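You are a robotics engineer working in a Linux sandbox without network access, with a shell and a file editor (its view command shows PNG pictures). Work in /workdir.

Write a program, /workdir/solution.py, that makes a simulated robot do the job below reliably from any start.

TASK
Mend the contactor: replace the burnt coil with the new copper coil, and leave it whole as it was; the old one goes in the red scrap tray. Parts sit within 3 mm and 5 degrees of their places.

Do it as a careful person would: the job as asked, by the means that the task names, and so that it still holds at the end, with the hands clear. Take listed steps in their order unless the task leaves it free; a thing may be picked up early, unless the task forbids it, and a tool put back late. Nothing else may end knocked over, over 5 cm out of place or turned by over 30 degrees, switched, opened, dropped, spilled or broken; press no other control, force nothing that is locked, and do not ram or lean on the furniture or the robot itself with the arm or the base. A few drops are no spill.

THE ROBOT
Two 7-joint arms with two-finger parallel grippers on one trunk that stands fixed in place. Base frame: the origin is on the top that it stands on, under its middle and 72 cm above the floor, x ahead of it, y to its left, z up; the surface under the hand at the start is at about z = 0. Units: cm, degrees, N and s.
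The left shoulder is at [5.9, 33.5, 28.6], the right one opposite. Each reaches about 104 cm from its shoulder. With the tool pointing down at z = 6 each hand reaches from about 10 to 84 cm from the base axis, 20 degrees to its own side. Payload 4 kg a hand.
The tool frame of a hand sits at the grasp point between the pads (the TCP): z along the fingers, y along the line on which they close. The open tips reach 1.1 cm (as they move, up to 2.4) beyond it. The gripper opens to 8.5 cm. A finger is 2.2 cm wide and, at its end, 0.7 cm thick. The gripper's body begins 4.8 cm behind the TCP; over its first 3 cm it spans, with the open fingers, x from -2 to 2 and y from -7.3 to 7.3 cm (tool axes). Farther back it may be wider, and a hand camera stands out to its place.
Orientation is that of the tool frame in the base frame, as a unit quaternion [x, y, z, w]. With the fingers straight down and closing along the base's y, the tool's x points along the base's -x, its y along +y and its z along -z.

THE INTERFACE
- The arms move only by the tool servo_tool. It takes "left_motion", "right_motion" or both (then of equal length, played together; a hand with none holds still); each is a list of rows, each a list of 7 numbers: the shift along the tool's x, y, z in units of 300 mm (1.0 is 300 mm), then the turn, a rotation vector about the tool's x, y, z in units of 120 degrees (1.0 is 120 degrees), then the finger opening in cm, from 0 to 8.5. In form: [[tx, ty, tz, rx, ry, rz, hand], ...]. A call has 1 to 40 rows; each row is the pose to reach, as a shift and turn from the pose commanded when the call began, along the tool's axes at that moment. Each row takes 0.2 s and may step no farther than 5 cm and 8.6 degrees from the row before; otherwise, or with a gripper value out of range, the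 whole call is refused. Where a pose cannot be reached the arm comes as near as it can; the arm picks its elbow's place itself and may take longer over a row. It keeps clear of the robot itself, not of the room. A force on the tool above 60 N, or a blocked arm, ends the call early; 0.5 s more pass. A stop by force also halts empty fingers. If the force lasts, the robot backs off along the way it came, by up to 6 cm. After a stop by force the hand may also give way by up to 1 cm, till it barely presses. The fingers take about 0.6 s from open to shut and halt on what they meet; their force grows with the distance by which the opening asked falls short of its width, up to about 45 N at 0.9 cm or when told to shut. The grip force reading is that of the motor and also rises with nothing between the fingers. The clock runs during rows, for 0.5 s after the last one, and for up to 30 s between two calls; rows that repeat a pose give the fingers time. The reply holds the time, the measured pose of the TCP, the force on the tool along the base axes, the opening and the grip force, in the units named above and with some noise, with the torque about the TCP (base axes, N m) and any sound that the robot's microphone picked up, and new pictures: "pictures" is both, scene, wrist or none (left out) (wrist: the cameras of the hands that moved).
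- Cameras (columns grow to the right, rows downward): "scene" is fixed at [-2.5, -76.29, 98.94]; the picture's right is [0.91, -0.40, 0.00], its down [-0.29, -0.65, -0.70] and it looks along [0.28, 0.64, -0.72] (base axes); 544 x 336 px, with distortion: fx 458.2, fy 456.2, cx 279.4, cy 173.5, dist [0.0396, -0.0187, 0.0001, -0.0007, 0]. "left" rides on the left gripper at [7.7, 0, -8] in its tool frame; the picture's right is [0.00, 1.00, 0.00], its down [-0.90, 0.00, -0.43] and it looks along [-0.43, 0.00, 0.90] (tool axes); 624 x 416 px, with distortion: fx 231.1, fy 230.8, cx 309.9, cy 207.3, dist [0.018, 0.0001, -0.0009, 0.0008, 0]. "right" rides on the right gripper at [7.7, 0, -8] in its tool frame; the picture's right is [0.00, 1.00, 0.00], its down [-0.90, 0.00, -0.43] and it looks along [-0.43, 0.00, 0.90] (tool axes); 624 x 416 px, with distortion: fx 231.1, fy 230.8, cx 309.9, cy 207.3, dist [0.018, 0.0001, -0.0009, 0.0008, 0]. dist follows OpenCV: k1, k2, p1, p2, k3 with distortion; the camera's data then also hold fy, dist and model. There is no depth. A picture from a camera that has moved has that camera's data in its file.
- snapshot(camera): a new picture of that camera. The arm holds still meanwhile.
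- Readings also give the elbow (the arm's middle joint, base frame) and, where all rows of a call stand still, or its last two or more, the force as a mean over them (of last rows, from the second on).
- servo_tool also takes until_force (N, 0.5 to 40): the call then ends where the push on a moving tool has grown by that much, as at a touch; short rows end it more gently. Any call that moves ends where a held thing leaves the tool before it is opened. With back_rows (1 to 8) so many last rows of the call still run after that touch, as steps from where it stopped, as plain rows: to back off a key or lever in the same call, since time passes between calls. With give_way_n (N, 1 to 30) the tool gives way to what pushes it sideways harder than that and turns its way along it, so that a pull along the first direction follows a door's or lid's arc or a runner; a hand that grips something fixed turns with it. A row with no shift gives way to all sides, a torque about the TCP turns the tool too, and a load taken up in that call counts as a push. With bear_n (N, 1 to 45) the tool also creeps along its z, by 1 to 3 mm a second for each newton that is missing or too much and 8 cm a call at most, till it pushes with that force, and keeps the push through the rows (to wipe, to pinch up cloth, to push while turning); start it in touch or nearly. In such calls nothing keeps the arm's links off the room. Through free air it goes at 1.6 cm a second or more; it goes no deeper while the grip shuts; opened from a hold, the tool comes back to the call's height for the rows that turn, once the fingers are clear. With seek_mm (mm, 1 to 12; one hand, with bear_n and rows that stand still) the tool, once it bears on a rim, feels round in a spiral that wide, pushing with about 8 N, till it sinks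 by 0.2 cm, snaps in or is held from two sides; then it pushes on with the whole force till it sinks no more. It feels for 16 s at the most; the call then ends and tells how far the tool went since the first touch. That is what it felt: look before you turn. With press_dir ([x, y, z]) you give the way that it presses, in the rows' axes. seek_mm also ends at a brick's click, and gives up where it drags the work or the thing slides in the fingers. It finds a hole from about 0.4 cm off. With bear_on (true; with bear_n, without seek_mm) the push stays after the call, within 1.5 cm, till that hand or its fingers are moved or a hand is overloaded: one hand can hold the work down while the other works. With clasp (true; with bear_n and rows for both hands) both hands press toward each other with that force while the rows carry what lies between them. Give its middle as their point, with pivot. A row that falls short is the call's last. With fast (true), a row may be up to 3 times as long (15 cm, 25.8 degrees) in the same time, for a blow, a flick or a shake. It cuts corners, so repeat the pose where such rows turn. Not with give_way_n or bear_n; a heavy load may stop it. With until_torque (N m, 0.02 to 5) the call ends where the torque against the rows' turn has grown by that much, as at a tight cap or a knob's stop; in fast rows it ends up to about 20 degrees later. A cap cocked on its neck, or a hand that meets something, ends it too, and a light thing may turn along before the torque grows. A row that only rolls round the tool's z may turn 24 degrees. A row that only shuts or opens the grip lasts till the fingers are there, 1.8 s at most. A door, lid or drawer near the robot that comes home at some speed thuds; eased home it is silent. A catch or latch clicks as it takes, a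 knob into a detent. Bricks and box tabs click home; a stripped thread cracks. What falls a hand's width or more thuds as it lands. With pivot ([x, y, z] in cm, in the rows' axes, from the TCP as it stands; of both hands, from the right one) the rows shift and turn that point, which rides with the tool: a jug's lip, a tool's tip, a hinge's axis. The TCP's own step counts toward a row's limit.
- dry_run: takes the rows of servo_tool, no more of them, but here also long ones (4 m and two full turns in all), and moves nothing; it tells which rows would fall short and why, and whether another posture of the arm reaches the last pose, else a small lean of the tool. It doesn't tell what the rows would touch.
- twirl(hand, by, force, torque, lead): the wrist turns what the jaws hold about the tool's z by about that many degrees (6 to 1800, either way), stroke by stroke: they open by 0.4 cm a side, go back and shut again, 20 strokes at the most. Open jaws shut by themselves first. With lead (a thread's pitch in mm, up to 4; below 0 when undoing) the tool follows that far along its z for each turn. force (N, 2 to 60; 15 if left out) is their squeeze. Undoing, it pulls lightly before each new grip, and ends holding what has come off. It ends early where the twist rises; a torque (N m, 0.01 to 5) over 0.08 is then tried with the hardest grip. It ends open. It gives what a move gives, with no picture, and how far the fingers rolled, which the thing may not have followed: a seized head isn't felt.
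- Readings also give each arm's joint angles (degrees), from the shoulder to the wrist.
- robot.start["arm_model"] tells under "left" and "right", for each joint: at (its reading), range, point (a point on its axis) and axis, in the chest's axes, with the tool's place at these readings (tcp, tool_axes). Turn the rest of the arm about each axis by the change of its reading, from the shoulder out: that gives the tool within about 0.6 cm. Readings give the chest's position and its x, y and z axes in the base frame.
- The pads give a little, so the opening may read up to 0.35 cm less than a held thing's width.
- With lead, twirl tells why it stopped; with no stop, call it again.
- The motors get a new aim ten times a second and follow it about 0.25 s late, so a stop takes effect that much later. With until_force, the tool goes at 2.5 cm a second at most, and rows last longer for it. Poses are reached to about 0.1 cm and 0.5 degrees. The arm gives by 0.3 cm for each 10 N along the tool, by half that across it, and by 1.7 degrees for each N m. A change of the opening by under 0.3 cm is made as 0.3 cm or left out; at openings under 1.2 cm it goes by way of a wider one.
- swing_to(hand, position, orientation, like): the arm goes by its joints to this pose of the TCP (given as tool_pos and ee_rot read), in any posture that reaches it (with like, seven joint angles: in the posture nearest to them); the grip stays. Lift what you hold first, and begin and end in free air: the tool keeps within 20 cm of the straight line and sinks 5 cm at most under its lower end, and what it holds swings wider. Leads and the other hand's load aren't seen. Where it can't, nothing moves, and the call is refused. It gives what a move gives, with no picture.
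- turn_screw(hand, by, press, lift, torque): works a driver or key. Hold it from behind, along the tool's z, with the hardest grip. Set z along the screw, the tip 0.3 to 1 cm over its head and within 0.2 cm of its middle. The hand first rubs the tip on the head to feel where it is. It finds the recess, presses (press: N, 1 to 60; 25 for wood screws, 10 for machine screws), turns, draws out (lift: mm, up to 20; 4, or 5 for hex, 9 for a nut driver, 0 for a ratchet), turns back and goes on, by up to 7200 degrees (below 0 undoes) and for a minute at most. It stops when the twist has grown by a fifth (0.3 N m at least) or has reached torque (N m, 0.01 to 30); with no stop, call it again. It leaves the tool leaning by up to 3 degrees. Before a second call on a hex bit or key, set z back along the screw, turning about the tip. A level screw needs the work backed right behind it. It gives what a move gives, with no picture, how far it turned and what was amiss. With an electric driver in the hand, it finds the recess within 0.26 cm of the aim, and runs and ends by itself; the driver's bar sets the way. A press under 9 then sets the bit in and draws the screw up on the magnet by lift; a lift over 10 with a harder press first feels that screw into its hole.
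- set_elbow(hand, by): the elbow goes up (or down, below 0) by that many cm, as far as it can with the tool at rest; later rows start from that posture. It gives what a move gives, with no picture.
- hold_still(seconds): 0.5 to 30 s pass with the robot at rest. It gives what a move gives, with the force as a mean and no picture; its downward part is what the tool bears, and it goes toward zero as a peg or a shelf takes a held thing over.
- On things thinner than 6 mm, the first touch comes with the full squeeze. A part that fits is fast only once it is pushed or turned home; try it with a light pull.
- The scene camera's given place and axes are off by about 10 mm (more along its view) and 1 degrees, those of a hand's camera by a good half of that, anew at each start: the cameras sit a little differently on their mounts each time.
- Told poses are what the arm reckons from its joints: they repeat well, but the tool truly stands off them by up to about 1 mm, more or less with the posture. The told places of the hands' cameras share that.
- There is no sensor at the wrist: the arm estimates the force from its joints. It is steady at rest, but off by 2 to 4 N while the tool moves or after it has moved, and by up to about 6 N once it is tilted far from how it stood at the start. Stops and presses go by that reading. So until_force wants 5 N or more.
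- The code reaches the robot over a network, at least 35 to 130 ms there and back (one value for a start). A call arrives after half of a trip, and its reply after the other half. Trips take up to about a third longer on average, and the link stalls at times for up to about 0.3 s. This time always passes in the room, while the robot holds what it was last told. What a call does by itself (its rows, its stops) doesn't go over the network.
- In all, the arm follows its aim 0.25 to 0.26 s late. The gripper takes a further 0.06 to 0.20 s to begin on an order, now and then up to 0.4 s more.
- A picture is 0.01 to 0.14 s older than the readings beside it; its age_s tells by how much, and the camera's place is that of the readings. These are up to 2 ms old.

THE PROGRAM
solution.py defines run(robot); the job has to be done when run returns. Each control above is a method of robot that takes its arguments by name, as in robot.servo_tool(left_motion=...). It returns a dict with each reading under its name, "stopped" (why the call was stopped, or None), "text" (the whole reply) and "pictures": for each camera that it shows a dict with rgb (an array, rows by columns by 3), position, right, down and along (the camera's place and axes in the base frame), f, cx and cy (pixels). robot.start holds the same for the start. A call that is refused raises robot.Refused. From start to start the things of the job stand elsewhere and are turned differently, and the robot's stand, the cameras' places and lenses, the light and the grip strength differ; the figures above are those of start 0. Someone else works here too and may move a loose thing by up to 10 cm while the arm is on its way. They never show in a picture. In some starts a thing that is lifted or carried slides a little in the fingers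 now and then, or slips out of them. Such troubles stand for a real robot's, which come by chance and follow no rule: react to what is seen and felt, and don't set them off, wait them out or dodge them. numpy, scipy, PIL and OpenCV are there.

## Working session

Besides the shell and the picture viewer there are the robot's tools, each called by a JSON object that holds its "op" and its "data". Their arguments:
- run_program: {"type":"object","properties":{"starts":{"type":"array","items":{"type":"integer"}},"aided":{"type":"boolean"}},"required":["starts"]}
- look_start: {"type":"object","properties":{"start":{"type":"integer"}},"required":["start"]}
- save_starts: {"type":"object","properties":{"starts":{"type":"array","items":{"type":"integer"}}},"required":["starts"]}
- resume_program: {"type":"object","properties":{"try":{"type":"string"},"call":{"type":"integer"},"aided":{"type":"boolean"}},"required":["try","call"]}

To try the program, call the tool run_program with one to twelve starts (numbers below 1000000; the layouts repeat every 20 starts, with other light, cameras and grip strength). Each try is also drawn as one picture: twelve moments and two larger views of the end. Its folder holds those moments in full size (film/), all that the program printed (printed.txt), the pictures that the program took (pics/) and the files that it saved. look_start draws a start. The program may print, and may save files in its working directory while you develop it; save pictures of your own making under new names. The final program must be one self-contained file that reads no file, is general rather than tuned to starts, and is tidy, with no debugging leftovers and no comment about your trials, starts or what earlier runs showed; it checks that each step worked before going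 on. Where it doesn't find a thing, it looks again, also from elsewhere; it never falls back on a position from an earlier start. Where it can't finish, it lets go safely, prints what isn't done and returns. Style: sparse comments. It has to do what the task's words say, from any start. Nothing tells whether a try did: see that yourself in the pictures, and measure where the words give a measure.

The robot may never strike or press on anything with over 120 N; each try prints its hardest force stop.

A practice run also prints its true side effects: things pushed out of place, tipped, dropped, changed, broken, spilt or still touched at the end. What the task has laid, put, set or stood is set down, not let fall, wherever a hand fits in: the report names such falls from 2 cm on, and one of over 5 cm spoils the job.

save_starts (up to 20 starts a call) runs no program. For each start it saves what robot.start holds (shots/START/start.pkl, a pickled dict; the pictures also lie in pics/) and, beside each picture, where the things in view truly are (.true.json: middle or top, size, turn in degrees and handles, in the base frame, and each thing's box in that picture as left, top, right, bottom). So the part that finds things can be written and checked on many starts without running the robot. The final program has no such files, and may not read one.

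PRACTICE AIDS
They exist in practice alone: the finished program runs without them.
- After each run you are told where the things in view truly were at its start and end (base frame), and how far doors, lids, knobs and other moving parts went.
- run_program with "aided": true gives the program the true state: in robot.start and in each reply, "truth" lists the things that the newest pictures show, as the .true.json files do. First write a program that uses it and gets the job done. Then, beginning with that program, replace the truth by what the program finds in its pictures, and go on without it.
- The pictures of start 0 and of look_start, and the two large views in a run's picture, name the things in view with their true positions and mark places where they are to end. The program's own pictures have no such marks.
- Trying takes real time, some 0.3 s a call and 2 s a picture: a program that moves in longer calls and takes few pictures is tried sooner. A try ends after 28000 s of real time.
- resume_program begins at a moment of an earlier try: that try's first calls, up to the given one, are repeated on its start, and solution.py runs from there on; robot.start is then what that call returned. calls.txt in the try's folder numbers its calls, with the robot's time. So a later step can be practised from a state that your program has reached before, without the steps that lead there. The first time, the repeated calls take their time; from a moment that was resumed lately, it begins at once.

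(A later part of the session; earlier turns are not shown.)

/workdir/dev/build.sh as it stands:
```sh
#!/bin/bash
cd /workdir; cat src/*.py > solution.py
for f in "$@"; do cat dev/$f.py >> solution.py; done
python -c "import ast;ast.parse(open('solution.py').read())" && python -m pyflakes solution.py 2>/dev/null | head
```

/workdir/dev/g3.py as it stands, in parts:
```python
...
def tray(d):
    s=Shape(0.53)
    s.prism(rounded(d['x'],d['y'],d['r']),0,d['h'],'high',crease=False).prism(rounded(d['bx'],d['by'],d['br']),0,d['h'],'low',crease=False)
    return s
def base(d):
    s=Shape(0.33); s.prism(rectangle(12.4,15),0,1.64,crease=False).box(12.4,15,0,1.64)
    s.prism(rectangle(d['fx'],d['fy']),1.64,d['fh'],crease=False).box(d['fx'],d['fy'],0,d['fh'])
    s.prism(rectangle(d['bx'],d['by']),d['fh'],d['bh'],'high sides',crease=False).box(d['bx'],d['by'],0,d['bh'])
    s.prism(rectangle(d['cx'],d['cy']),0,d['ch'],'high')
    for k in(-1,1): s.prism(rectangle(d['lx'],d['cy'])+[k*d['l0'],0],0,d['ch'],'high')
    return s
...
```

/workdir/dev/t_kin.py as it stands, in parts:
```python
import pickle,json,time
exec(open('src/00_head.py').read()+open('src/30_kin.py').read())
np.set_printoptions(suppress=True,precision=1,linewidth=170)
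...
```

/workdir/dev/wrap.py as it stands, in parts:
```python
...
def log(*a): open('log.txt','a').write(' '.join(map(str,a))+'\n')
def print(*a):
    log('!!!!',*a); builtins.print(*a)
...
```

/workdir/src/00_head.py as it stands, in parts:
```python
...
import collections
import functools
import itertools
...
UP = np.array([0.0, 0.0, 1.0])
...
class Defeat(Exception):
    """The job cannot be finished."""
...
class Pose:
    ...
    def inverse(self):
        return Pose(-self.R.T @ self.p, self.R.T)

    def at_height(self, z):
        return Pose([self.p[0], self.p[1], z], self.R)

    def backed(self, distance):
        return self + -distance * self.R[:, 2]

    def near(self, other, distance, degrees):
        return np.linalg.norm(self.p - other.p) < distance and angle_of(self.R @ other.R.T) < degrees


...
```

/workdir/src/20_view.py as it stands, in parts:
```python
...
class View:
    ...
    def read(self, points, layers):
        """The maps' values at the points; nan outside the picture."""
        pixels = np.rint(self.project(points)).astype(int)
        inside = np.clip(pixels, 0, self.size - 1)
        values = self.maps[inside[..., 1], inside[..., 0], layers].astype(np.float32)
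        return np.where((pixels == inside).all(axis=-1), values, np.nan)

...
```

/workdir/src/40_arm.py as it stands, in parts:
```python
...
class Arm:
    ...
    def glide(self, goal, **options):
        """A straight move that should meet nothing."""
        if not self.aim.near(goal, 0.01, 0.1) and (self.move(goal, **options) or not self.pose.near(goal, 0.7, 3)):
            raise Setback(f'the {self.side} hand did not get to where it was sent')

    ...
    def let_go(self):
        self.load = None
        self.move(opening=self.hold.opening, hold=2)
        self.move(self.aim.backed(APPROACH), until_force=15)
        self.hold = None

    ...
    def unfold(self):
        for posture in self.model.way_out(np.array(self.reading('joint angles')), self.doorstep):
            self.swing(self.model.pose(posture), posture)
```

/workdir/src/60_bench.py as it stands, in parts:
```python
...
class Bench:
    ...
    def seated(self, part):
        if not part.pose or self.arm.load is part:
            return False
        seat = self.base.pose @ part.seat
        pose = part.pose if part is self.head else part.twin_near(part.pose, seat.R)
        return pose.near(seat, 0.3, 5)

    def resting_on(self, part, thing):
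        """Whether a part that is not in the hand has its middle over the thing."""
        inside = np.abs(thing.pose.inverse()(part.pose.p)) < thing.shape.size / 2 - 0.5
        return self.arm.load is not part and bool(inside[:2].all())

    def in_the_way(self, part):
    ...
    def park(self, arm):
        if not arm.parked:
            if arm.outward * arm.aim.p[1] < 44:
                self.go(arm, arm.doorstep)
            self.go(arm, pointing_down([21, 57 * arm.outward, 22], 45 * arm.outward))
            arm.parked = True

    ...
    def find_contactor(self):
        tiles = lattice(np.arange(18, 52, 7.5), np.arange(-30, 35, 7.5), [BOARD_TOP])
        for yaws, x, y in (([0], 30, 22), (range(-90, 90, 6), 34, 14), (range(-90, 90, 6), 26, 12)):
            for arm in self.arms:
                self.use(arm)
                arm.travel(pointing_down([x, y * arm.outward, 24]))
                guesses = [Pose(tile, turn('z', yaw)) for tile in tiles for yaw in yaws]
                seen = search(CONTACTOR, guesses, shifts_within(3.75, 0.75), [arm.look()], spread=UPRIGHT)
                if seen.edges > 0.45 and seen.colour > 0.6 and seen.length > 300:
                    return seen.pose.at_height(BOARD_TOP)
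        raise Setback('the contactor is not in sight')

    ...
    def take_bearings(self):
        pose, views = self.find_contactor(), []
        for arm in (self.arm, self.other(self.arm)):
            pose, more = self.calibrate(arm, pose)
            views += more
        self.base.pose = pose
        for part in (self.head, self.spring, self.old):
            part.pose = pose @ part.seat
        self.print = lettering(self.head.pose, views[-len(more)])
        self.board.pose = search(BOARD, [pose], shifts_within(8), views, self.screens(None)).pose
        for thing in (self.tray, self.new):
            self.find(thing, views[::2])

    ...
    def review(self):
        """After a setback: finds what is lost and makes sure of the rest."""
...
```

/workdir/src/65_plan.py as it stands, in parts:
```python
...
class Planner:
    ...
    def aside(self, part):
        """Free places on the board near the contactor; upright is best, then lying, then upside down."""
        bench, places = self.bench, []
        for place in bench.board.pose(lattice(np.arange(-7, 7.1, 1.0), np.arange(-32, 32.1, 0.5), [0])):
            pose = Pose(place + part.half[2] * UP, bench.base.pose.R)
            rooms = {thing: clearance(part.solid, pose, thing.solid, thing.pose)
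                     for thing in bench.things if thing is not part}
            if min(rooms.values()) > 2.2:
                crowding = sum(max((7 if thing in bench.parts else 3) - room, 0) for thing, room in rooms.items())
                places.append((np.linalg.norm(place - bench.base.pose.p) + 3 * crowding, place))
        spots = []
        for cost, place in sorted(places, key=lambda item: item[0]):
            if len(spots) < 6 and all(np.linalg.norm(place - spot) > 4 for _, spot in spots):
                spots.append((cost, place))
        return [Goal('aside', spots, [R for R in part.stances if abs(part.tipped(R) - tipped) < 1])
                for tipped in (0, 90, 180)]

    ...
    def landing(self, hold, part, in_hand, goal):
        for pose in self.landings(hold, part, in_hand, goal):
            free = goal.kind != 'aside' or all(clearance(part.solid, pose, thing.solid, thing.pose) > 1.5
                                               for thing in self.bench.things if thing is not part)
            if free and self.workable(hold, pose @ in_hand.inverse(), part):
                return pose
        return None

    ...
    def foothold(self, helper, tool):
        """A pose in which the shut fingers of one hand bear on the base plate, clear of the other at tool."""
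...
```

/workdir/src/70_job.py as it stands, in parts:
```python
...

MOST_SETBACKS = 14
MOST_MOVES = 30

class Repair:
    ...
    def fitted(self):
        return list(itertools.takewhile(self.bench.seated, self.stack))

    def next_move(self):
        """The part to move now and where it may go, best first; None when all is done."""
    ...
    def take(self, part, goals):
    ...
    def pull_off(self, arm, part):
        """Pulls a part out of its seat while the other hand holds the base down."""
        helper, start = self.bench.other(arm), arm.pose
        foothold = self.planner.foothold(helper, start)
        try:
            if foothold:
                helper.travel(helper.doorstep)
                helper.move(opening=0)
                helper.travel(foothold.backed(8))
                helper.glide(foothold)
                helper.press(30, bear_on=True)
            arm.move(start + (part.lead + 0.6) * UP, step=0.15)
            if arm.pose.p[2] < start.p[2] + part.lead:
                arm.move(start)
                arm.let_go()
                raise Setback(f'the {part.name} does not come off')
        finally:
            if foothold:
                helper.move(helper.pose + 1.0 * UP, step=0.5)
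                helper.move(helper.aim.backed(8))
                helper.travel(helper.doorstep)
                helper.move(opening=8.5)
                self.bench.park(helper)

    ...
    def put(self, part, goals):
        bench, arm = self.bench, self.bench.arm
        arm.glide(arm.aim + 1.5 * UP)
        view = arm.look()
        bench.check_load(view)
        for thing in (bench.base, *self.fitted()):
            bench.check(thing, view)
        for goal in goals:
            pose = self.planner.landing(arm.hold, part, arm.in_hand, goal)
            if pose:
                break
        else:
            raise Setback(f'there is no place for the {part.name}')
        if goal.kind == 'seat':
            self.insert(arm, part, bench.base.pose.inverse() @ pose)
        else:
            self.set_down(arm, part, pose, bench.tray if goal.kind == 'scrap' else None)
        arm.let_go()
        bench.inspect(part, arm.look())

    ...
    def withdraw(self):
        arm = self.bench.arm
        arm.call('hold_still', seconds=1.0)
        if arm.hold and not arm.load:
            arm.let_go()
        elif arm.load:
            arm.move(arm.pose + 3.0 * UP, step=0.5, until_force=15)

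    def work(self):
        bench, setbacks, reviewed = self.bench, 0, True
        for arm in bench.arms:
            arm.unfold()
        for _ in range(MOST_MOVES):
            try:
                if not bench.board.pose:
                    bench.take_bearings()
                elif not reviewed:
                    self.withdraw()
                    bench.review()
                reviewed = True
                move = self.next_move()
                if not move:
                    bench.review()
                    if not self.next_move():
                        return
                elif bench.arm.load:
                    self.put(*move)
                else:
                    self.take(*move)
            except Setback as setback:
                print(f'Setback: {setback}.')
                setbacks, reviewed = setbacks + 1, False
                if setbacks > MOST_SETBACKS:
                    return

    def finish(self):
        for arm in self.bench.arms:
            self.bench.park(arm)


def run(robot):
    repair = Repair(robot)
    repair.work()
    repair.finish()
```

{"op": "resume_program", "data": {"try": "014_start60", "call": 53, "aided": true}}

```text
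start 60: the program ran to its end; ended at 118 s after 1 calls; force stops 0; side effects: ct base is still touched; ct head is still touched; picture: runs/015_start60/film.png
truly, at the start (base frame, cm): new copper coil middle [34.7, 23.2, 2.5], turned 24.0 degrees; contactor head middle [35.3, 0.0, 8.0], turned -90.0 degrees; red scrap tray top [37.8, -25.0, 1.3], turned -90.0 degrees; contactor leaflet middle [62.1, -0.6, 13.3], turned -87.0 degrees; red scrap tray middle [37.8, -25.0, 2.0], turned -90.0 degrees; contactor base middle [35.3, 0.0, 3.3], turned -90.0 degrees; repair kit board middle [35.8, 0.0, 0.5], turned -90.0 degrees
truly, at the end (base frame, cm): new copper coil middle [34.7, 23.2, 2.5], turned 24.0 degrees; contactor head middle [35.3, 0.1, 9.9], turned -90.0 degrees; burnt coil middle [35.3, 0.0, 5.0], turned -90.0 degrees; red scrap tray top [37.8, -25.0, 1.3], turned -90.0 degrees; contactor base middle [35.3, 0.0, 3.3], turned -90.0 degrees; repair kit board middle [35.8, 0.0, 0.5], turned -90.0 degrees; red scrap tray middle [37.8, -25.0, 2.0], turned -90.0 degrees; contactor leaflet middle [62.1, -0.6, 13.3], turned -87.0 degrees
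['stopped', 'text', 'clock', 'left_tool_pos', 'left_ee_rot', 'left_contact_force', 'left_mean force', 'left_ft_torque', 'left_finger_gap', 'left_finger_force', 'left_joint angles', 'left_elbow', 'right_tool_pos', 'right_ee_rot', 'right_contact_force', 'right_mean force', 'right_still pressing with', 'right_ft_torque', 'right_finger_gap', 'right_finger_force', 'right_joint angles', 'right_elbow', "right joints allow a turn about the tool's z of", 'chest position', 'chest axes', 'truth', 'pictures', 'arm_model']
[35.32, 0.07, 11.2] [-0.6, 0.8, -5.6] 5.6 [-2.8, -6.7, 31.0] ['heard: pop'] [('head', [35.3, 0.1, 9.9]), ('base', [35.3, 0.0, 3.3])]
```

```bash
cd /workdir && python - <<'E'
def sub(f,a,b):
    s=open(f).read(); assert s.count(a)==1,(f,a,s.count(a)); open(f,'w').write(s.replace(a,b))
sub('src/00_head.py','import functools','import contextlib\nimport functools')
sub('src/70_job.py','''            arm.move(start + (part.lead + 0.6) * UP, step=0.15)
            if arm.pose.p[2] < start.p[2] + part.lead:
''','''            arm.move(start + 3.3 * UP, step=0.15)
            if not arm.pose.near(start + 3.3 * UP, 0.3, 3):
''')
sub('src/70_job.py','''                helper.move(helper.pose + 1.0 * UP, step=0.5)
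                helper.move(helper.aim.backed(8))
''','''                helper.move(foothold, step=0.4)
                helper.move(foothold.backed(8))
''')
sub('src/70_job.py','''        arm.glide(arm.aim + 1.5 * UP)
''','''        arm.glide(arm.aim + 1.0 * UP)
''')
s=open('src/70_job.py').read()
s=s[:s.index('    def work(self)')]+'''    def work(self):
        bench, setbacks, reviewed = self.bench, collections.Counter(), True
        for _ in range(MOST_MOVES):
            try:
                if not bench.board.pose:
                    bench.take_bearings()
                elif not reviewed:
                    self.withdraw()
                    bench.review()
                reviewed = True
                move = self.next_move()
                if not move:
                    bench.review()
                    if not self.next_move():
                        return
                elif bench.arm.load:
                    self.put(*move)
                else:
                    self.take(*move)
            except Setback as setback:
                print(f'Setback: {setback}.')
                setbacks[str(setback)] += 1
                reviewed = False
                if setbacks[str(setback)] > MOST_REPEATS:
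                    break
        raise Defeat('trying again did not help')

    def give_up(self):
        bench, arm = self.bench, self.bench.arm
        with contextlib.suppress(Setback):
            if arm.load and bench.base.pose:
                self.put(arm.load, self.planner.aside(arm.load))
        with contextlib.suppress(Setback):
            if arm.load:
                arm.move(arm.aim.at_height(0), step=0.5, until_force=6)
        with contextlib.suppress(Setback):
            if arm.hold:
                arm.let_go()
        if not bench.resting_on(bench.old, bench.tray):
            print('Not done: the burnt coil is not in the scrap tray.')
        for part in self.stack[len(self.fitted()):]:
            print(f'Not done: the {part.name} is not fitted in the mended contactor.')


def run(robot):
    repair = Repair(robot)
    try:
        repair.work()
        print('Done: the new coil is in, the contactor is closed and the burnt coil is in the scrap tray.')
    except Defeat as defeat:
        print(f'Stopped: {defeat}.')
        repair.give_up()
    for arm in repair.bench.arms:
        with contextlib.suppress(Setback):
            repair.bench.park(arm)
'''
s=s.replace('MOST_SETBACKS = 14\nMOST_MOVES = 30','MOST_REPEATS = 4\nMOST_MOVES = 50')
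open('src/70_job.py','w').write(s)
sub('src/60_bench.py','''        pose, views = self.find_contactor(), []
''','''        for arm in self.arms:
            if not arm.parked:
                arm.unfold()
        pose, views = self.find_contactor(), []
''')
sub('src/60_bench.py','''        if not part.pose or self.arm.load is part:
''','''        if not (part.pose and self.base.pose) or self.arm.load is part:
''')
sub('src/60_bench.py','''        inside = np.abs(thing.pose.inverse()(part.pose.p)) < thing.shape.size / 2 - 0.5
        return self.arm.load is not part and bool(inside[:2].all())
''','''        if not (part.pose and thing.pose) or self.arm.load is part:
            return False
        return (np.abs(thing.pose.inverse()(part.pose.p)) < thing.shape.size / 2 - 1.5)[:2].all()
''')
sub('src/65_plan.py','''                     for thing in bench.things if thing is not part}''','''                     for thing in bench.things if thing.pose and thing is not part}''')
sub('src/65_plan.py','''for thing in self.bench.things if thing is not part)''','''for thing in self.bench.things if thing.pose and thing is not part)''')
E
dev/build.sh wrap
```

```text
(no output)
```

{"op": "run_program", "data": {"starts": [60,1], "aided": true}}

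```text
start 60: the program crashed; ended at 519 s after 285 calls; force stops 0; side effects: ct head is still touched; picture: runs/016_start60/film.png
truly, at the start (base frame, cm): new copper coil middle [34.7, 23.2, 2.5], turned 24.0 degrees; contactor head middle [35.3, 0.0, 8.0], turned -90.0 degrees; red scrap tray top [37.8, -25.0, 1.3], turned -90.0 degrees; contactor leaflet middle [62.1, -0.6, 13.3], turned -87.0 degrees; red scrap tray middle [37.8, -25.0, 2.0], turned -90.0 degrees; contactor base middle [35.3, 0.0, 3.3], turned -90.0 degrees; repair kit board middle [35.8, 0.0, 0.5], turned -90.0 degrees
truly, at the end (base frame, cm): new copper coil middle [34.9, -2.9, 5.0], turned 91.0 degrees; return spring middle [34.9, -2.9, 7.5], turned -24.0 degrees; contactor head middle [37.0, -6.8, 10.1], turned -90.0 degrees; burnt coil middle [37.9, -25.2, 2.9], turned -90.0 degrees; red scrap tray top [37.8, -25.0, 1.3], turned -90.0 degrees; contactor base middle [34.9, -3.0, 3.3], turned -89.0 degrees; repair kit board middle [35.8, 0.0, 0.5], turned -90.0 degrees; red scrap tray middle [37.8, -25.0, 2.0], turned -90.0 degrees; contactor leaflet middle [62.1, -0.6, 13.3], turned -87.0 degrees
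Setback: the left hand did not get to where it was sent.
Setback: the left hand did not get to where it was sent.
Traceback (most recent call last):
  File "solution.py", line 1535, in run
    try: _run(robot)
         ~~~~^^^^^^^
  File "solution.py", line 1445, in run
    repair.work()
    ~~~~~~~~~~~^^
  File "solution.py", line 1406, in work
    bench.review()
    ~~~~~~~~~~~~^^
  File "solution.py", line 1511, in g
    try: r=f(s,*a,**k); return r
           ~^^^^^^^^^^
  File "solution.py", line 1136, in review
    self.find(thing)
    ~~~~~~~~~^^^^^^^
  File "solution.py", line 1511, in g
    try: r=f(s,*a,**k); return r
           ~^^^^^^^^^^
  File "solution.py", line 1123, in find
    seen = self.identify(thing, spot, close, thorough=True)
  File "solution.py", line 1513, in g
    if post: post(s,r,REF[n:],*a,**k)
             ~~~~^^^^^^^^^^^^^^^^^^^^
TypeError: <lambda>() got an unexpected keyword argument 'thorough'

start 1: the program crashed; ended at 333 s after 186 calls; force stops 0; side effects: none; picture: runs/016_start1/film.png
truly, at the start (base frame, cm): new copper coil middle [27.4, 18.3, 2.5], turned -145.0 degrees; contactor head middle [35.3, 5.0, 8.0], turned -90.0 degrees; red scrap tray top [37.8, -20.0, 1.3], turned -90.0 degrees; contactor leaflet middle [62.3, 9.9, 13.3], turned -88.0 degrees; red scrap tray middle [37.8, -20.0, 2.0], turned -90.0 degrees; contactor base middle [35.3, 5.0, 3.3], turned -90.0 degrees; repair kit board middle [35.8, 5.0, 0.5], turned -90.0 degrees
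truly, at the end (base frame, cm): new copper coil middle [35.4, 5.1, 5.0], turned -90.0 degrees; return spring middle [35.4, 5.2, 7.2], turned -89.0 degrees; contactor head middle [43.1, -9.7, 4.3], turned -90.0 degrees; burnt coil middle [37.9, -20.4, 2.9], turned -90.0 degrees; red scrap tray top [37.8, -20.0, 1.3], turned -90.0 degrees; red scrap tray middle [37.8, -20.0, 2.0], turned -90.0 degrees; contactor base middle [35.3, 5.0, 3.3], turned -90.0 degrees; repair kit board middle [35.8, 5.0, 0.5], turned -90.0 degrees; contactor leaflet middle [62.3, 9.9, 13.3], turned -88.0 degrees; starter panel leaflet middle [41.2, -18.0, -20.2], turned -90.0 degrees
Setback: the head is not where it was.
Traceback (most recent call last):
  File "solution.py", line 1535, in run
    try: _run(robot)
         ~~~~^^^^^^^
  File "solution.py", line 1445, in run
    repair.work()
    ~~~~~~~~~~~^^
  File "solution.py", line 1406, in work
    bench.review()
    ~~~~~~~~~~~~^^
  File "solution.py", line 1511, in g
    try: r=f(s,*a,**k); return r
           ~^^^^^^^^^^
  File "solution.py", line 1132, in review
    self.find(thing)
    ~~~~~~~~~^^^^^^^
  File "solution.py", line 1511, in g
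    try: r=f(s,*a,**k); return r
           ~^^^^^^^^^^
  File "solution.py", line 1123, in find
    seen = self.identify(thing, spot, close, thorough=True)
  File "solution.py", line 1513, in g
    if post: post(s,r,REF[n:],*a,**k)
             ~~~~^^^^^^^^^^^^^^^^^^^^
TypeError: <lambda>() got an unexpected keyword argument 'thorough'
```

```bash
cd /workdir; sed -i 's/post=lambda s,r,R,t,p,\*a:log(.   identify/post=lambda s,r,R,t,p,*a,**k:log('"'"'   identify/' dev/wrap.py; cat > dev/lg.sh <<'E'
#!/bin/bash
# lg.sh run from-pattern nlines [occurrence]
f=/workdir/runs/$1/log.txt; n=$(grep -n "$2" $f | sed -n "${4:-1}p" | cut -d: -f1)
sed -n "$n,+$3p" $f | sed "s/cpu=[0-9]* //; s/ elb [0-9.]*//; s/{'until_force': \([0-9]*\)}/uf\1/; s/stopped in row \([0-9]*\) ([a-z]* hand): the force on the tool changed by as much as was asked/TOUCH r\1/; s/  */ /g" | cut -c1-${W:-190}
E
chmod +x dev/lg.sh; dev/lg.sh 016_start60 'PUT new coil' 150 | grep -v 'swing'
```

```text
== PUT new coil seat
t=243 l servo p [34.59 23.25 8.4 ] ypr [-66.3 -0.3 -0.1] err [-0.05 0. -0. ] F [-0.6, -1.8, -3.1] gap 4.41 
 TRUTH new copper coil [34.6, 23.2, 6.0] 24.0 0
 LOOK 27 left
 load new coil e0.81 c0.75 L1029 slid e0.81 c0.75 L1029 in hand [-0.03 -0.07 2.42] [-0.16 -0.15 0.02] [34.54 23.18 5.98] ypr [113.7 0.5 -0.1] d [-0.06 -0.02 -0.02]
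 confirm contactor base True e0.64 c0.50 L182 [35.23 0.28 0.9 ] ypr [0.1 0.1 0.1] d [-0.07 0.28 -2.4 ]
t=244 l servo p [34.61 23.27 10.39] ypr [-66.3 -0.3 -0.1] err [-0.03 0.02 -0.01] F [-0.2, -0.3, -2.2] gap 4.41 
 TRUTH new copper coil [34.6, 23.2, 8.0] 24.0 0
 TRUTH new copper coil [35.1, 7.2, 8.6] 69.0 0
 TRUTH new copper coil [35.3, 0.1, 8.9] 90.0 0
 LOOK 28 left
 load new coil e0.79 c0.63 L1069 slid e0.79 c0.63 L1069 in hand [0.05 0.01 2.37] [-0.09 0.64 -0.08] [35.22 0.17 8.88] ypr [180. -0.6 -0.2] d [-0.08 0.07 -0.02]
 confirm contactor base True e0.86 c0.76 L914 [35.27 0.09 0.9 ] ypr [0. 0.1 0.1] d [-0.03 0.09 -2.4 ]
t=252 l servo p [35.36 -0.13 10.19] ypr [-0.2 -0.6 0.3] err [ 0.01 0.03 -0.01] F [-0.7, 0.3, 0.9] gap 4.41 
 TRUTH new copper coil [35.4, -0.1, 7.8] 90.0 0
 LOOK 29 left
 load new coil e0.80 c0.61 L1069 slid e0.80 c0.61 L1069 in hand [0.05 0.01 2.36] [-0.15 0.5 -0.25] [35.33 -0.11 7.83] ypr [-180. 0.1 -0.5] d [-0.07 -0.01 0.03]
 confirm contactor base True e0.88 c0.76 L955 [35.28 0.08 0.9 ] ypr [0. 0.1 0.1] d [-0.02 0.08 -2.4 ]
t=254 l servo p [35.38 -0.15 9.86] ypr [-0.2 -0.6 0.3] err [ 0.02 0.01 -0.05] F [-0.5, -0.1, -0.1] gap 4.41 
 TRUTH new copper coil [35.4, -0.1, 7.5] 90.0 0
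t=256 l servo uf6 p [35.36 -0.07 9.4 ] ypr [-0.2 -0.5 0.3] err [0. 0.09 3.02] F [-0.7, 1.7, 0.5] gap 4.41 ["TOUCH r5; the commanded pose now lies on the row's line, as far along as the tool 
 TRUTH new copper coil [35.4, -0.1, 7.0] 90.0 0
t=257 l servo p [35.32 -0.14 9.49] ypr [-0.2 -0.6 0.3] err [-0.04 -0.07 -0.01] F [0.3, 2.0, -1.5] gap 4.41 
 TRUTH new copper coil [35.3, -0.1, 7.1] 90.0 0
t=276 l servo {'bear_n': 8, 'seek_mm': 4} p [35.31 0.09 7.38] ypr [ 0.2 -0.6 -0.1] err [-0.05 0.16 -2.12] F [1.2, -5.8, 4.6] gap 4.35 ['the left tool went since the first touch: [-0.03, 0.11
 TRUTH new copper coil [35.3, 0.1, 5.0] 90.0 0
t=277 l servo p [35.3 0.1 7.38] ypr [ 0.2 -0.6 -0.2] err [-0.01 0.01 0. ] F [1.2, -5.9, 5.1] gap 4.35 
t=279 l servo p [35.29 0.09 7.38] ypr [ 0.2 -0.6 -0.2] err [-0.02 0. 0. ] F [-0.5, -1.0, -0.5] gap 6.16 
t=283 l servo uf15 p [35.27 0.46 13.5 ] ypr [ 0.2 -0.2 0.1] err [ 0.03 0.36 -0.38] F [-0.5, -0.2, -0.9] gap 6.16 
 LOOK 30 left
 confirm new coil True e0.85 c0.81 L588 [35.27 0.1 4.99] ypr [-179.8 -0.1 -0.1] d [-0.03 -0. -0.01]
 inspect new coil e0.86 c0.81 L591 [35.26 0.1 5.03] [-179.8 0.3 -0.2]
== TAKE spring seat
 hold left 2.72 True 4.5200000000000005 [-0. -0. 0.]
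t=287 l servo p [34.7 12.11 10.55] ypr [0.1 0.1 0. ] err [-0.02 -0.01 0. ] F [0.0, -1.2, 1.2] gap 4.56 
 LOOK 31 left
 confirm spring True e0.79 c0.84 L227 [34.72 12.13 1.9 ] ypr [-0. -0. 0.] d [-0.08 0.03 0. ]
t=289 l servo p [34.7 12.11 10.55] ypr [0.1 0.1 0. ] err [-0.02 -0.02 0. ] F [0.0, -1.2, 1.2] gap 4.56 
t=292 l servo uf10 p [34.72 12.13 4.04] ypr [0.1 0.1 0. ] err [ 0. 0. -0.01] F [-0.5, 0.0, 1.3] gap 4.56 
 LOOK 32 left
 confirm spring True e0.71 c0.53 L346 [34.7 12.1 1.9] ypr [-0. 0. 0.] d [-0.1 -0. -0. ]
t=294 l servo p [34.73 12.13 4.05] ypr [0.1 0.1 0. ] err [0.03 0.03 0. ] F [-0.4, 0.0, 1.2] gap 4.56 
t=295 l servo p [34.73 12.13 4.05] ypr [0.1 0.1 0. ] err [0.03 0.03 0. ] F [-0.5, -0.1, 1.4] gap 2.75 
t=297 l servo uf10 p [34.66 12.13 4.73] ypr [0.1 0. 0. ] err [-0.04 0.03 -0.07] F [-0.1, 0.5, -1.2] gap 2.75 
 TRUTH return spring [34.7, 12.1, 2.6] -90.0 0
== PUT spring seat
t=299 l servo p [34.74 12.07 5.74] ypr [0.1 0. 0. ] err [ 0.04 -0.03 -0.06] F [-2.3, -0.6, -2.0] gap 2.75 
 TRUTH return spring [34.8, 12.1, 3.6] -90.0 0
 LOOK 33 left
 load spring e0.68 c0.37 L343 slid e0.62 c0.44 L310 in hand [-0.03 0.04 2.2 ] [-0.07 0.1 -0. ] [34.77 12.11 3.54] ypr [0. 0.1 0.1] d [-0.03 0.01 -0.06]
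 confirm contactor base True e0.77 c0.66 L586 [35.26 -0.08 0.9 ] ypr [0.1 0.1 0.1] d [-0.04 -0.08 -2.4 ]
 confirm new coil True e0.73 c0.95 L357 [35.23 0.05 4.99] ypr [179.7 -0.1 -0.1] d [-0.07 -0.05 -0.01]
t=301 l servo p [34.67 12.13 11.28] ypr [0.1 0.1 0. ] err [-0.03 0.03 -0.02] F [-0.8, -0.4, -1.8] gap 2.75 
 TRUTH return spring [34.7, 12.1, 9.1] -90.0 0
 TRUTH return spring [35.3, 0.0, 9.2] -90.0 0
 TRUTH return spring [35.3, 0.0, 9.3] -90.0 0
 LOOK 34 left
 load spring e0.67 c0.50 L346 slid e0.43 c0.86 L310 in hand [-0.04 0.05 2.12] [0.12 0.14 0. ] [35.24 0.1 9.26] ypr [-0. 0.1 -0.1] d [-0.06 0.1 -0.04]
 confirm contactor base True e0.88 c0.73 L1051 [35.29 0.07 0.9 ] ypr [0. 0.1 0.1] d [-0.01 0.07 -2.4 ]
 confirm new coil True e0.73 c0.75 L610 [35.28 0.1 4.99] ypr [-179.7 -0.1 -0.1] d [-0.02 -0. -0.01]
t=305 l servo p [35.23 0.19 10.33] ypr [ 0.1 -0.2 0.5] err [-0.03 0.02 -0.02] F [-0.3, -0.1, 0.3] gap 2.75 
 TRUTH return spring [35.3, 0.2, 8.2] -90.0 1
 LOOK 35 left
 load spring e0.71 c0.46 L346 slid e0.61 c0.52 L318 in hand [0.03 0.05 2.1 ] [0.4 0.19 0. ] [35.21 0.26 8.23] ypr [-0. -0. 0.1] d [-0.09 0.06 0.03]
 confirm contactor base True e0.91 c0.73 L1023 [35.29 0.06 0.9 ] ypr [-0. 0.1 0.1] d [-0.01 0.06 -2.4 ]
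 confirm new coil True e0.67 c0.69 L614 [35.28 0.1 4.99] ypr [-179.7 -0.1 -0.1] d [-0.02 0. -0.01]
t=306 l servo p [35.32 0.14 10.03] ypr [ 0.1 -0.2 0.5] err [-0.01 -0.01 0. ] F [-0.7, -0.3, -0.5] gap 2.75 
 TRUTH return spring [35.4, 0.1, 7.9] -90.0 1
t=308 l servo uf6 p [35.37 0.12 9.7 ] ypr [ 0.1 -0.2 0.5] err [ 0.04 -0.03 1.4 ] F [-0.2, -1.5, 1.4] gap 2.75 ["TOUCH r4; the commanded pose now lies on the row's line, as far along as the t
 TRUTH return spring [35.4, 0.1, 7.6] -90.0 2
t=309 l servo p [35.37 0.12 9.78] ypr [ 0.1 -0.2 0.5] err [ 0. 0. -0.02] F [-0.3, -1.8, 1.0] gap 2.75 
 TRUTH return spring [35.4, 0.1, 7.7] -90.0 2
t=326 l servo {'bear_n': 8, 'seek_mm': 4} p [35.36 -0.08 8.96] ypr [ 0.1 -0.2 0.5] err [-0.01 -0.2 -0.84] F [-1.8, 0.5, 2.1] gap 2.75 ['the left tool went since the first touch: [0.01, -0.19
 TRUTH new copper coil [35.4, 0.0, 5.0] 90.0 0
 TRUTH return spring [35.4, -0.1, 7.2] -85.0 0
t=327 l servo p [35.36 -0.08 8.96] ypr [ 0.1 -0.2 0.5] err [0. 0. 0.] F [-1.9, 0.7, 2.6] gap 2.75 
t=329 l servo p [35.36 -0.06 8.97] ypr [ 0.1 -0.2 0.5] err [0. 0.02 0.01] F [-0.3, 0.3, -1.4] gap 4.6 
t=333 l servo uf15 p [35.36 -0.1 15.26] ypr [ 0.2 -0.3 0.5] err [ 0.03 0.03 -0.2 ] F [-1.0, -0.3, -3.3] gap 4.6 
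 LOOK 36 left
 confirm spring True e0.63 c0.84 L234 [35.42 0.05 7.17] ypr [-0. 0. 0.1] d [ 0.02 0.15 -0.03]
 inspect spring e0.71 c0.84 L236 [35.35 0.1 7.27] [0. 0.6 3.2]
== TAKE head seat
 hold left 5.6 True 7.3999999999999995 [-0.1 -0. 0. ]
t=337 l servo p [ 34.79 -12.92 12.15] ypr [-0.2 0. 0.1] err [ 0.04 -0.04 0.02] F [-1.0, 1.5, -0.4] gap 7.39 
 LOOK 37 left
 confirm head True e0.74 c0.94 L869 [ 34.75 -12.88 4.3 ] ypr [ 0. -0. 0.] d [-0.05 0.02 -0. ]
t=339 l servo p [ 34.79 -12.92 12.15] ypr [-0.2 0. 0.1] err [ 0.04 -0.04 0.02] F [-1.0, 1.5, -0.2] gap 7.39 
t=342 l servo uf10 p [ 34.75 -12.9 5.61] ypr [-0.2 0. 0.1] err [-0. -0.02 -0.02] F [-1.0, 0.3, -0.2] gap 7.35 
 LOOK 38 left
 confirm head True e0.56 c0.81 L1359 [ 34.78 -12.9 4.3 ] ypr [-0.2 -0. 0. ] d [-0.02 0. -0. ]
t=344 l servo p [ 34.76 -12.9 5.64] ypr [-0.2 0. 0.1] err [-0.02 -0. 0.01] F [-1.4, 0.4, -0.3] gap 7.35 
t=346 l servo p [ 34.76 -12.91 5.64] ypr [-0.2 0. 0.1] err [-0.02 -0.01 0.01] F [-0.6, -0.3, -0.3] gap 5.6 
t=348 l servo uf10 p [ 34.74 -12.89 7.21] ypr [-0.2 0. 0.1] err [-0.04 0.01 -0.02] F [-0.8, -0.9, -4.7] gap 5.6 
 TRUTH contactor head [34.8, -12.9, 5.9] -90.0 0
== PUT head seat
t=350 l servo p [ 34.78 -12.92 8.19] ypr [-0.2 0. 0.1] err [-0. -0.02 -0.04] F [-1.1, -1.1, -3.0] gap 5.6 
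 TRUTH contactor head [34.8, -12.9, 6.8] -90.0 0
 LOOK 39 left
 load head e0.73 c0.74 L1277 slid e0.73 c0.74 L1277 in hand [-0.02 0.05 1.35] [ 0.02 0.77 -0.16] [ 34.8 -12.87 6.84] ypr [-0.1 0.8 0.1] d [0. 0.03 0.04]
 confirm contactor base True e0.69 c0.75 L947 [35.3 0.24 0.9 ] ypr [0.1 0.1 0.1] d [ 0. 0.24 -2.4 ]
 confirm new coil True e0.50 c0.85 L845 [35.4 0.28 4.99] ypr [-179. -0.1 -0.1] d [ 0. 0.28 -0.01]
 confirm spring True e0.46 c0.81 L368 [35.66 0.45 7.17] ypr [-0. 0. 0.1] d [ 0.26 0.55 -0.03]
t=352 l servo p [ 34.77 -12.88 14.7 ] ypr [-0.2 0. 0.1] err [-0.01 0.02 -0.03] F [-0.8, 0.3, -2.7] gap 5.6 
 TRUTH contactor head [34.8, -12.9, 13.3] -90.0 0
 TRUTH contactor head [35.4, 0.0, 13.4] -90.0 1
t=355 l servo p [35.23 -0.02 12.22] ypr [-0.2 -0.7 0.2] err [-0.03 -0.01 0.01] F [-1.6, -0.2, -1.4] gap 5.6 
 TRUTH contactor head [35.3, 0.0, 10.9] -90.0 1
 LOOK 40 left
 load head e0.68 c0.73 L1278 slid e0.70 c0.74 L1278 in hand [-0. 0.01 1.35] [-0.07 0.82 -0.08] [35.25 0. 10.87] ypr [-0.2 0.1 0.3] d [-0.05 0. -0.03]
 confirm contactor base True e0.94 c0.74 L634 [35.29 0.07 0.9 ] ypr [0.1 0.1 0.1] d [-0.01 0.07 -2.4 ]
 confirm new coil None - [35.39 0.11 4.99] ypr [-179. -0.1 -0.1] d [-0.01 0.11 -0.01]
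t=357 l servo p [35.27 -0.11 11.2 ] ypr [-0.2 -1. 0.1] err [ 0.04 0.03 -0.01] F [-1.7, 1.9, -1.8] gap 5.6 
 TRUTH contactor head [35.3, -0.1, 9.9] -90.0 1
 LOOK 41 left
 load head e0.70 c0.73 L1268 slid e0.70 c0.73 L1268 in hand [-0.01 -0.03 1.31] [-0.04 0.83 -0.18] [35.31 -0.14 9.89] ypr [-0. -0.2 0.2] d [ 0.01 -0.04 -0.01]
 confirm contactor base True e0.93 c0.74 L673 [35.28 0.05 0.9 ] ypr [0.1 0.1 0.1] d [-0.02 0.05 -2.4 ]
 confirm new coil None - [35.38 0.09 4.99] ypr [-178.9 -0.1 -0.1] d [-0.02 0.09 -0.01]
t=359 l servo p [35.23 -0.1 10.89] ypr [-0.2 -1.1 0.1] err [ 0.02 0.04 -0.01] F [-0.7, 0.9, -2.1] gap 5.6 
 TRUTH contactor head [35.3, -0.1, 9.5] -90.0 1
t=364 l servo uf40 p [35.27 0.01 9.21] ypr [-0. -1.5 0.3] err [0.06 0.15 1.91] F [-1.0, -0.8, -6.3] gap 5.6 ['heard: snap', "TOUCH r19; the commanded pose now lies on the row's line, as far 
 TRUTH contactor head [35.3, 0.0, 8.0] -90.0 0
t=365 l servo p [35.26 0.02 9.21] ypr [-0. -1.5 0.3] err [-0.01 0.01 0. ] F [0.0, 1.4, -5.5] gap 5.6 
t=366 l servo p [35.27 -0. 9.25] ypr [-0. -1.5 0.3] err [ 0. -0.01 0.04] F [-0.8, 0.6, -0.1] gap 7.45 
t=370 l servo uf15 p [35.11 0.01 15.75] ypr [-0. -1.5 0.2] err [0.01 0.04 0.04] F [-1.7, 0.4, -1.8] gap 7.45 
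 LOOK 42 left
 confirm head True e0.77 c0.95 L874 [35.26 0.04 7.96] ypr [-0.2 0.1 0.1] d [-0.04 0.04 -0.04]
 inspect head e0.82 c0.95 L871 [35.27 0.04 7.92] [-0.1 -0.2 0.1]
== TAKE head aside
 hold left 5.6 True 7.3999999999999995 [-0.2 0.1 0.1]
t=373 l servo p [35.22 0.03 15.81] ypr [0. 0. 0.2] err [-0.05 0.01 0.02] F [-1.0, 0.0, -1.0] gap 7.45 
 LOOK 43 left
 confirm head True e0.84 c0.95 L866 [35.26 0.07 7.96] ypr [-0.1 0.1 0.1] d [-0.04 0.07 -0.04]
t=375 l servo p [35.22 0.03 15.8 ] ypr [0. 0.1 0.2] err [-0.05 -0.03 0.01] F [-0.9, 0.0, -0.9] gap 7.45 
t=378 l servo uf10 p [35.22 0.06 9.24] ypr [0. 0.1 0.3] err [-0.04 -0.01 -0.05] F [-2.0, 0.8, 0.1] gap 7.45 
 LOOK 44 left
 confirm head True e0.64 c0.76 L1359 [35.27 0.05 7.96] ypr [-0.2 0.1 0.1] d [-0.03 0.05 -0.04]
t=380 l servo p [35.23 0.06 9.26] ypr [0. 0. 0.3] err [-0.04 0.01 -0.03] F [-1.8, 0.6, 0.2] gap 7.45 
t=382 l servo p [35.23 0.04 9.27] ypr [0. 0. 0.1] err [-0.04 -0.01 -0.02] F [-3.2, -1.6, 0.2] gap 5.6 
t=383 l servo uf10 p [35.23 0.04 9.27] ypr [-0.1 0.1 -0. ] err [-0.04 -0.01 -1.62] F [-2.2, -0.8, 0.0] gap 5.6 ["TOUCH r3; the commanded pose now lies on the row's line, as far along as the 
== PULL head
t=389 r servo p [ 27.96 -38. 21.96] ypr [ 0. 0. -0.1] err [-0.04 0. -0.04] F [-0.2, -0.5, 2.8] gap 0.0 
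```

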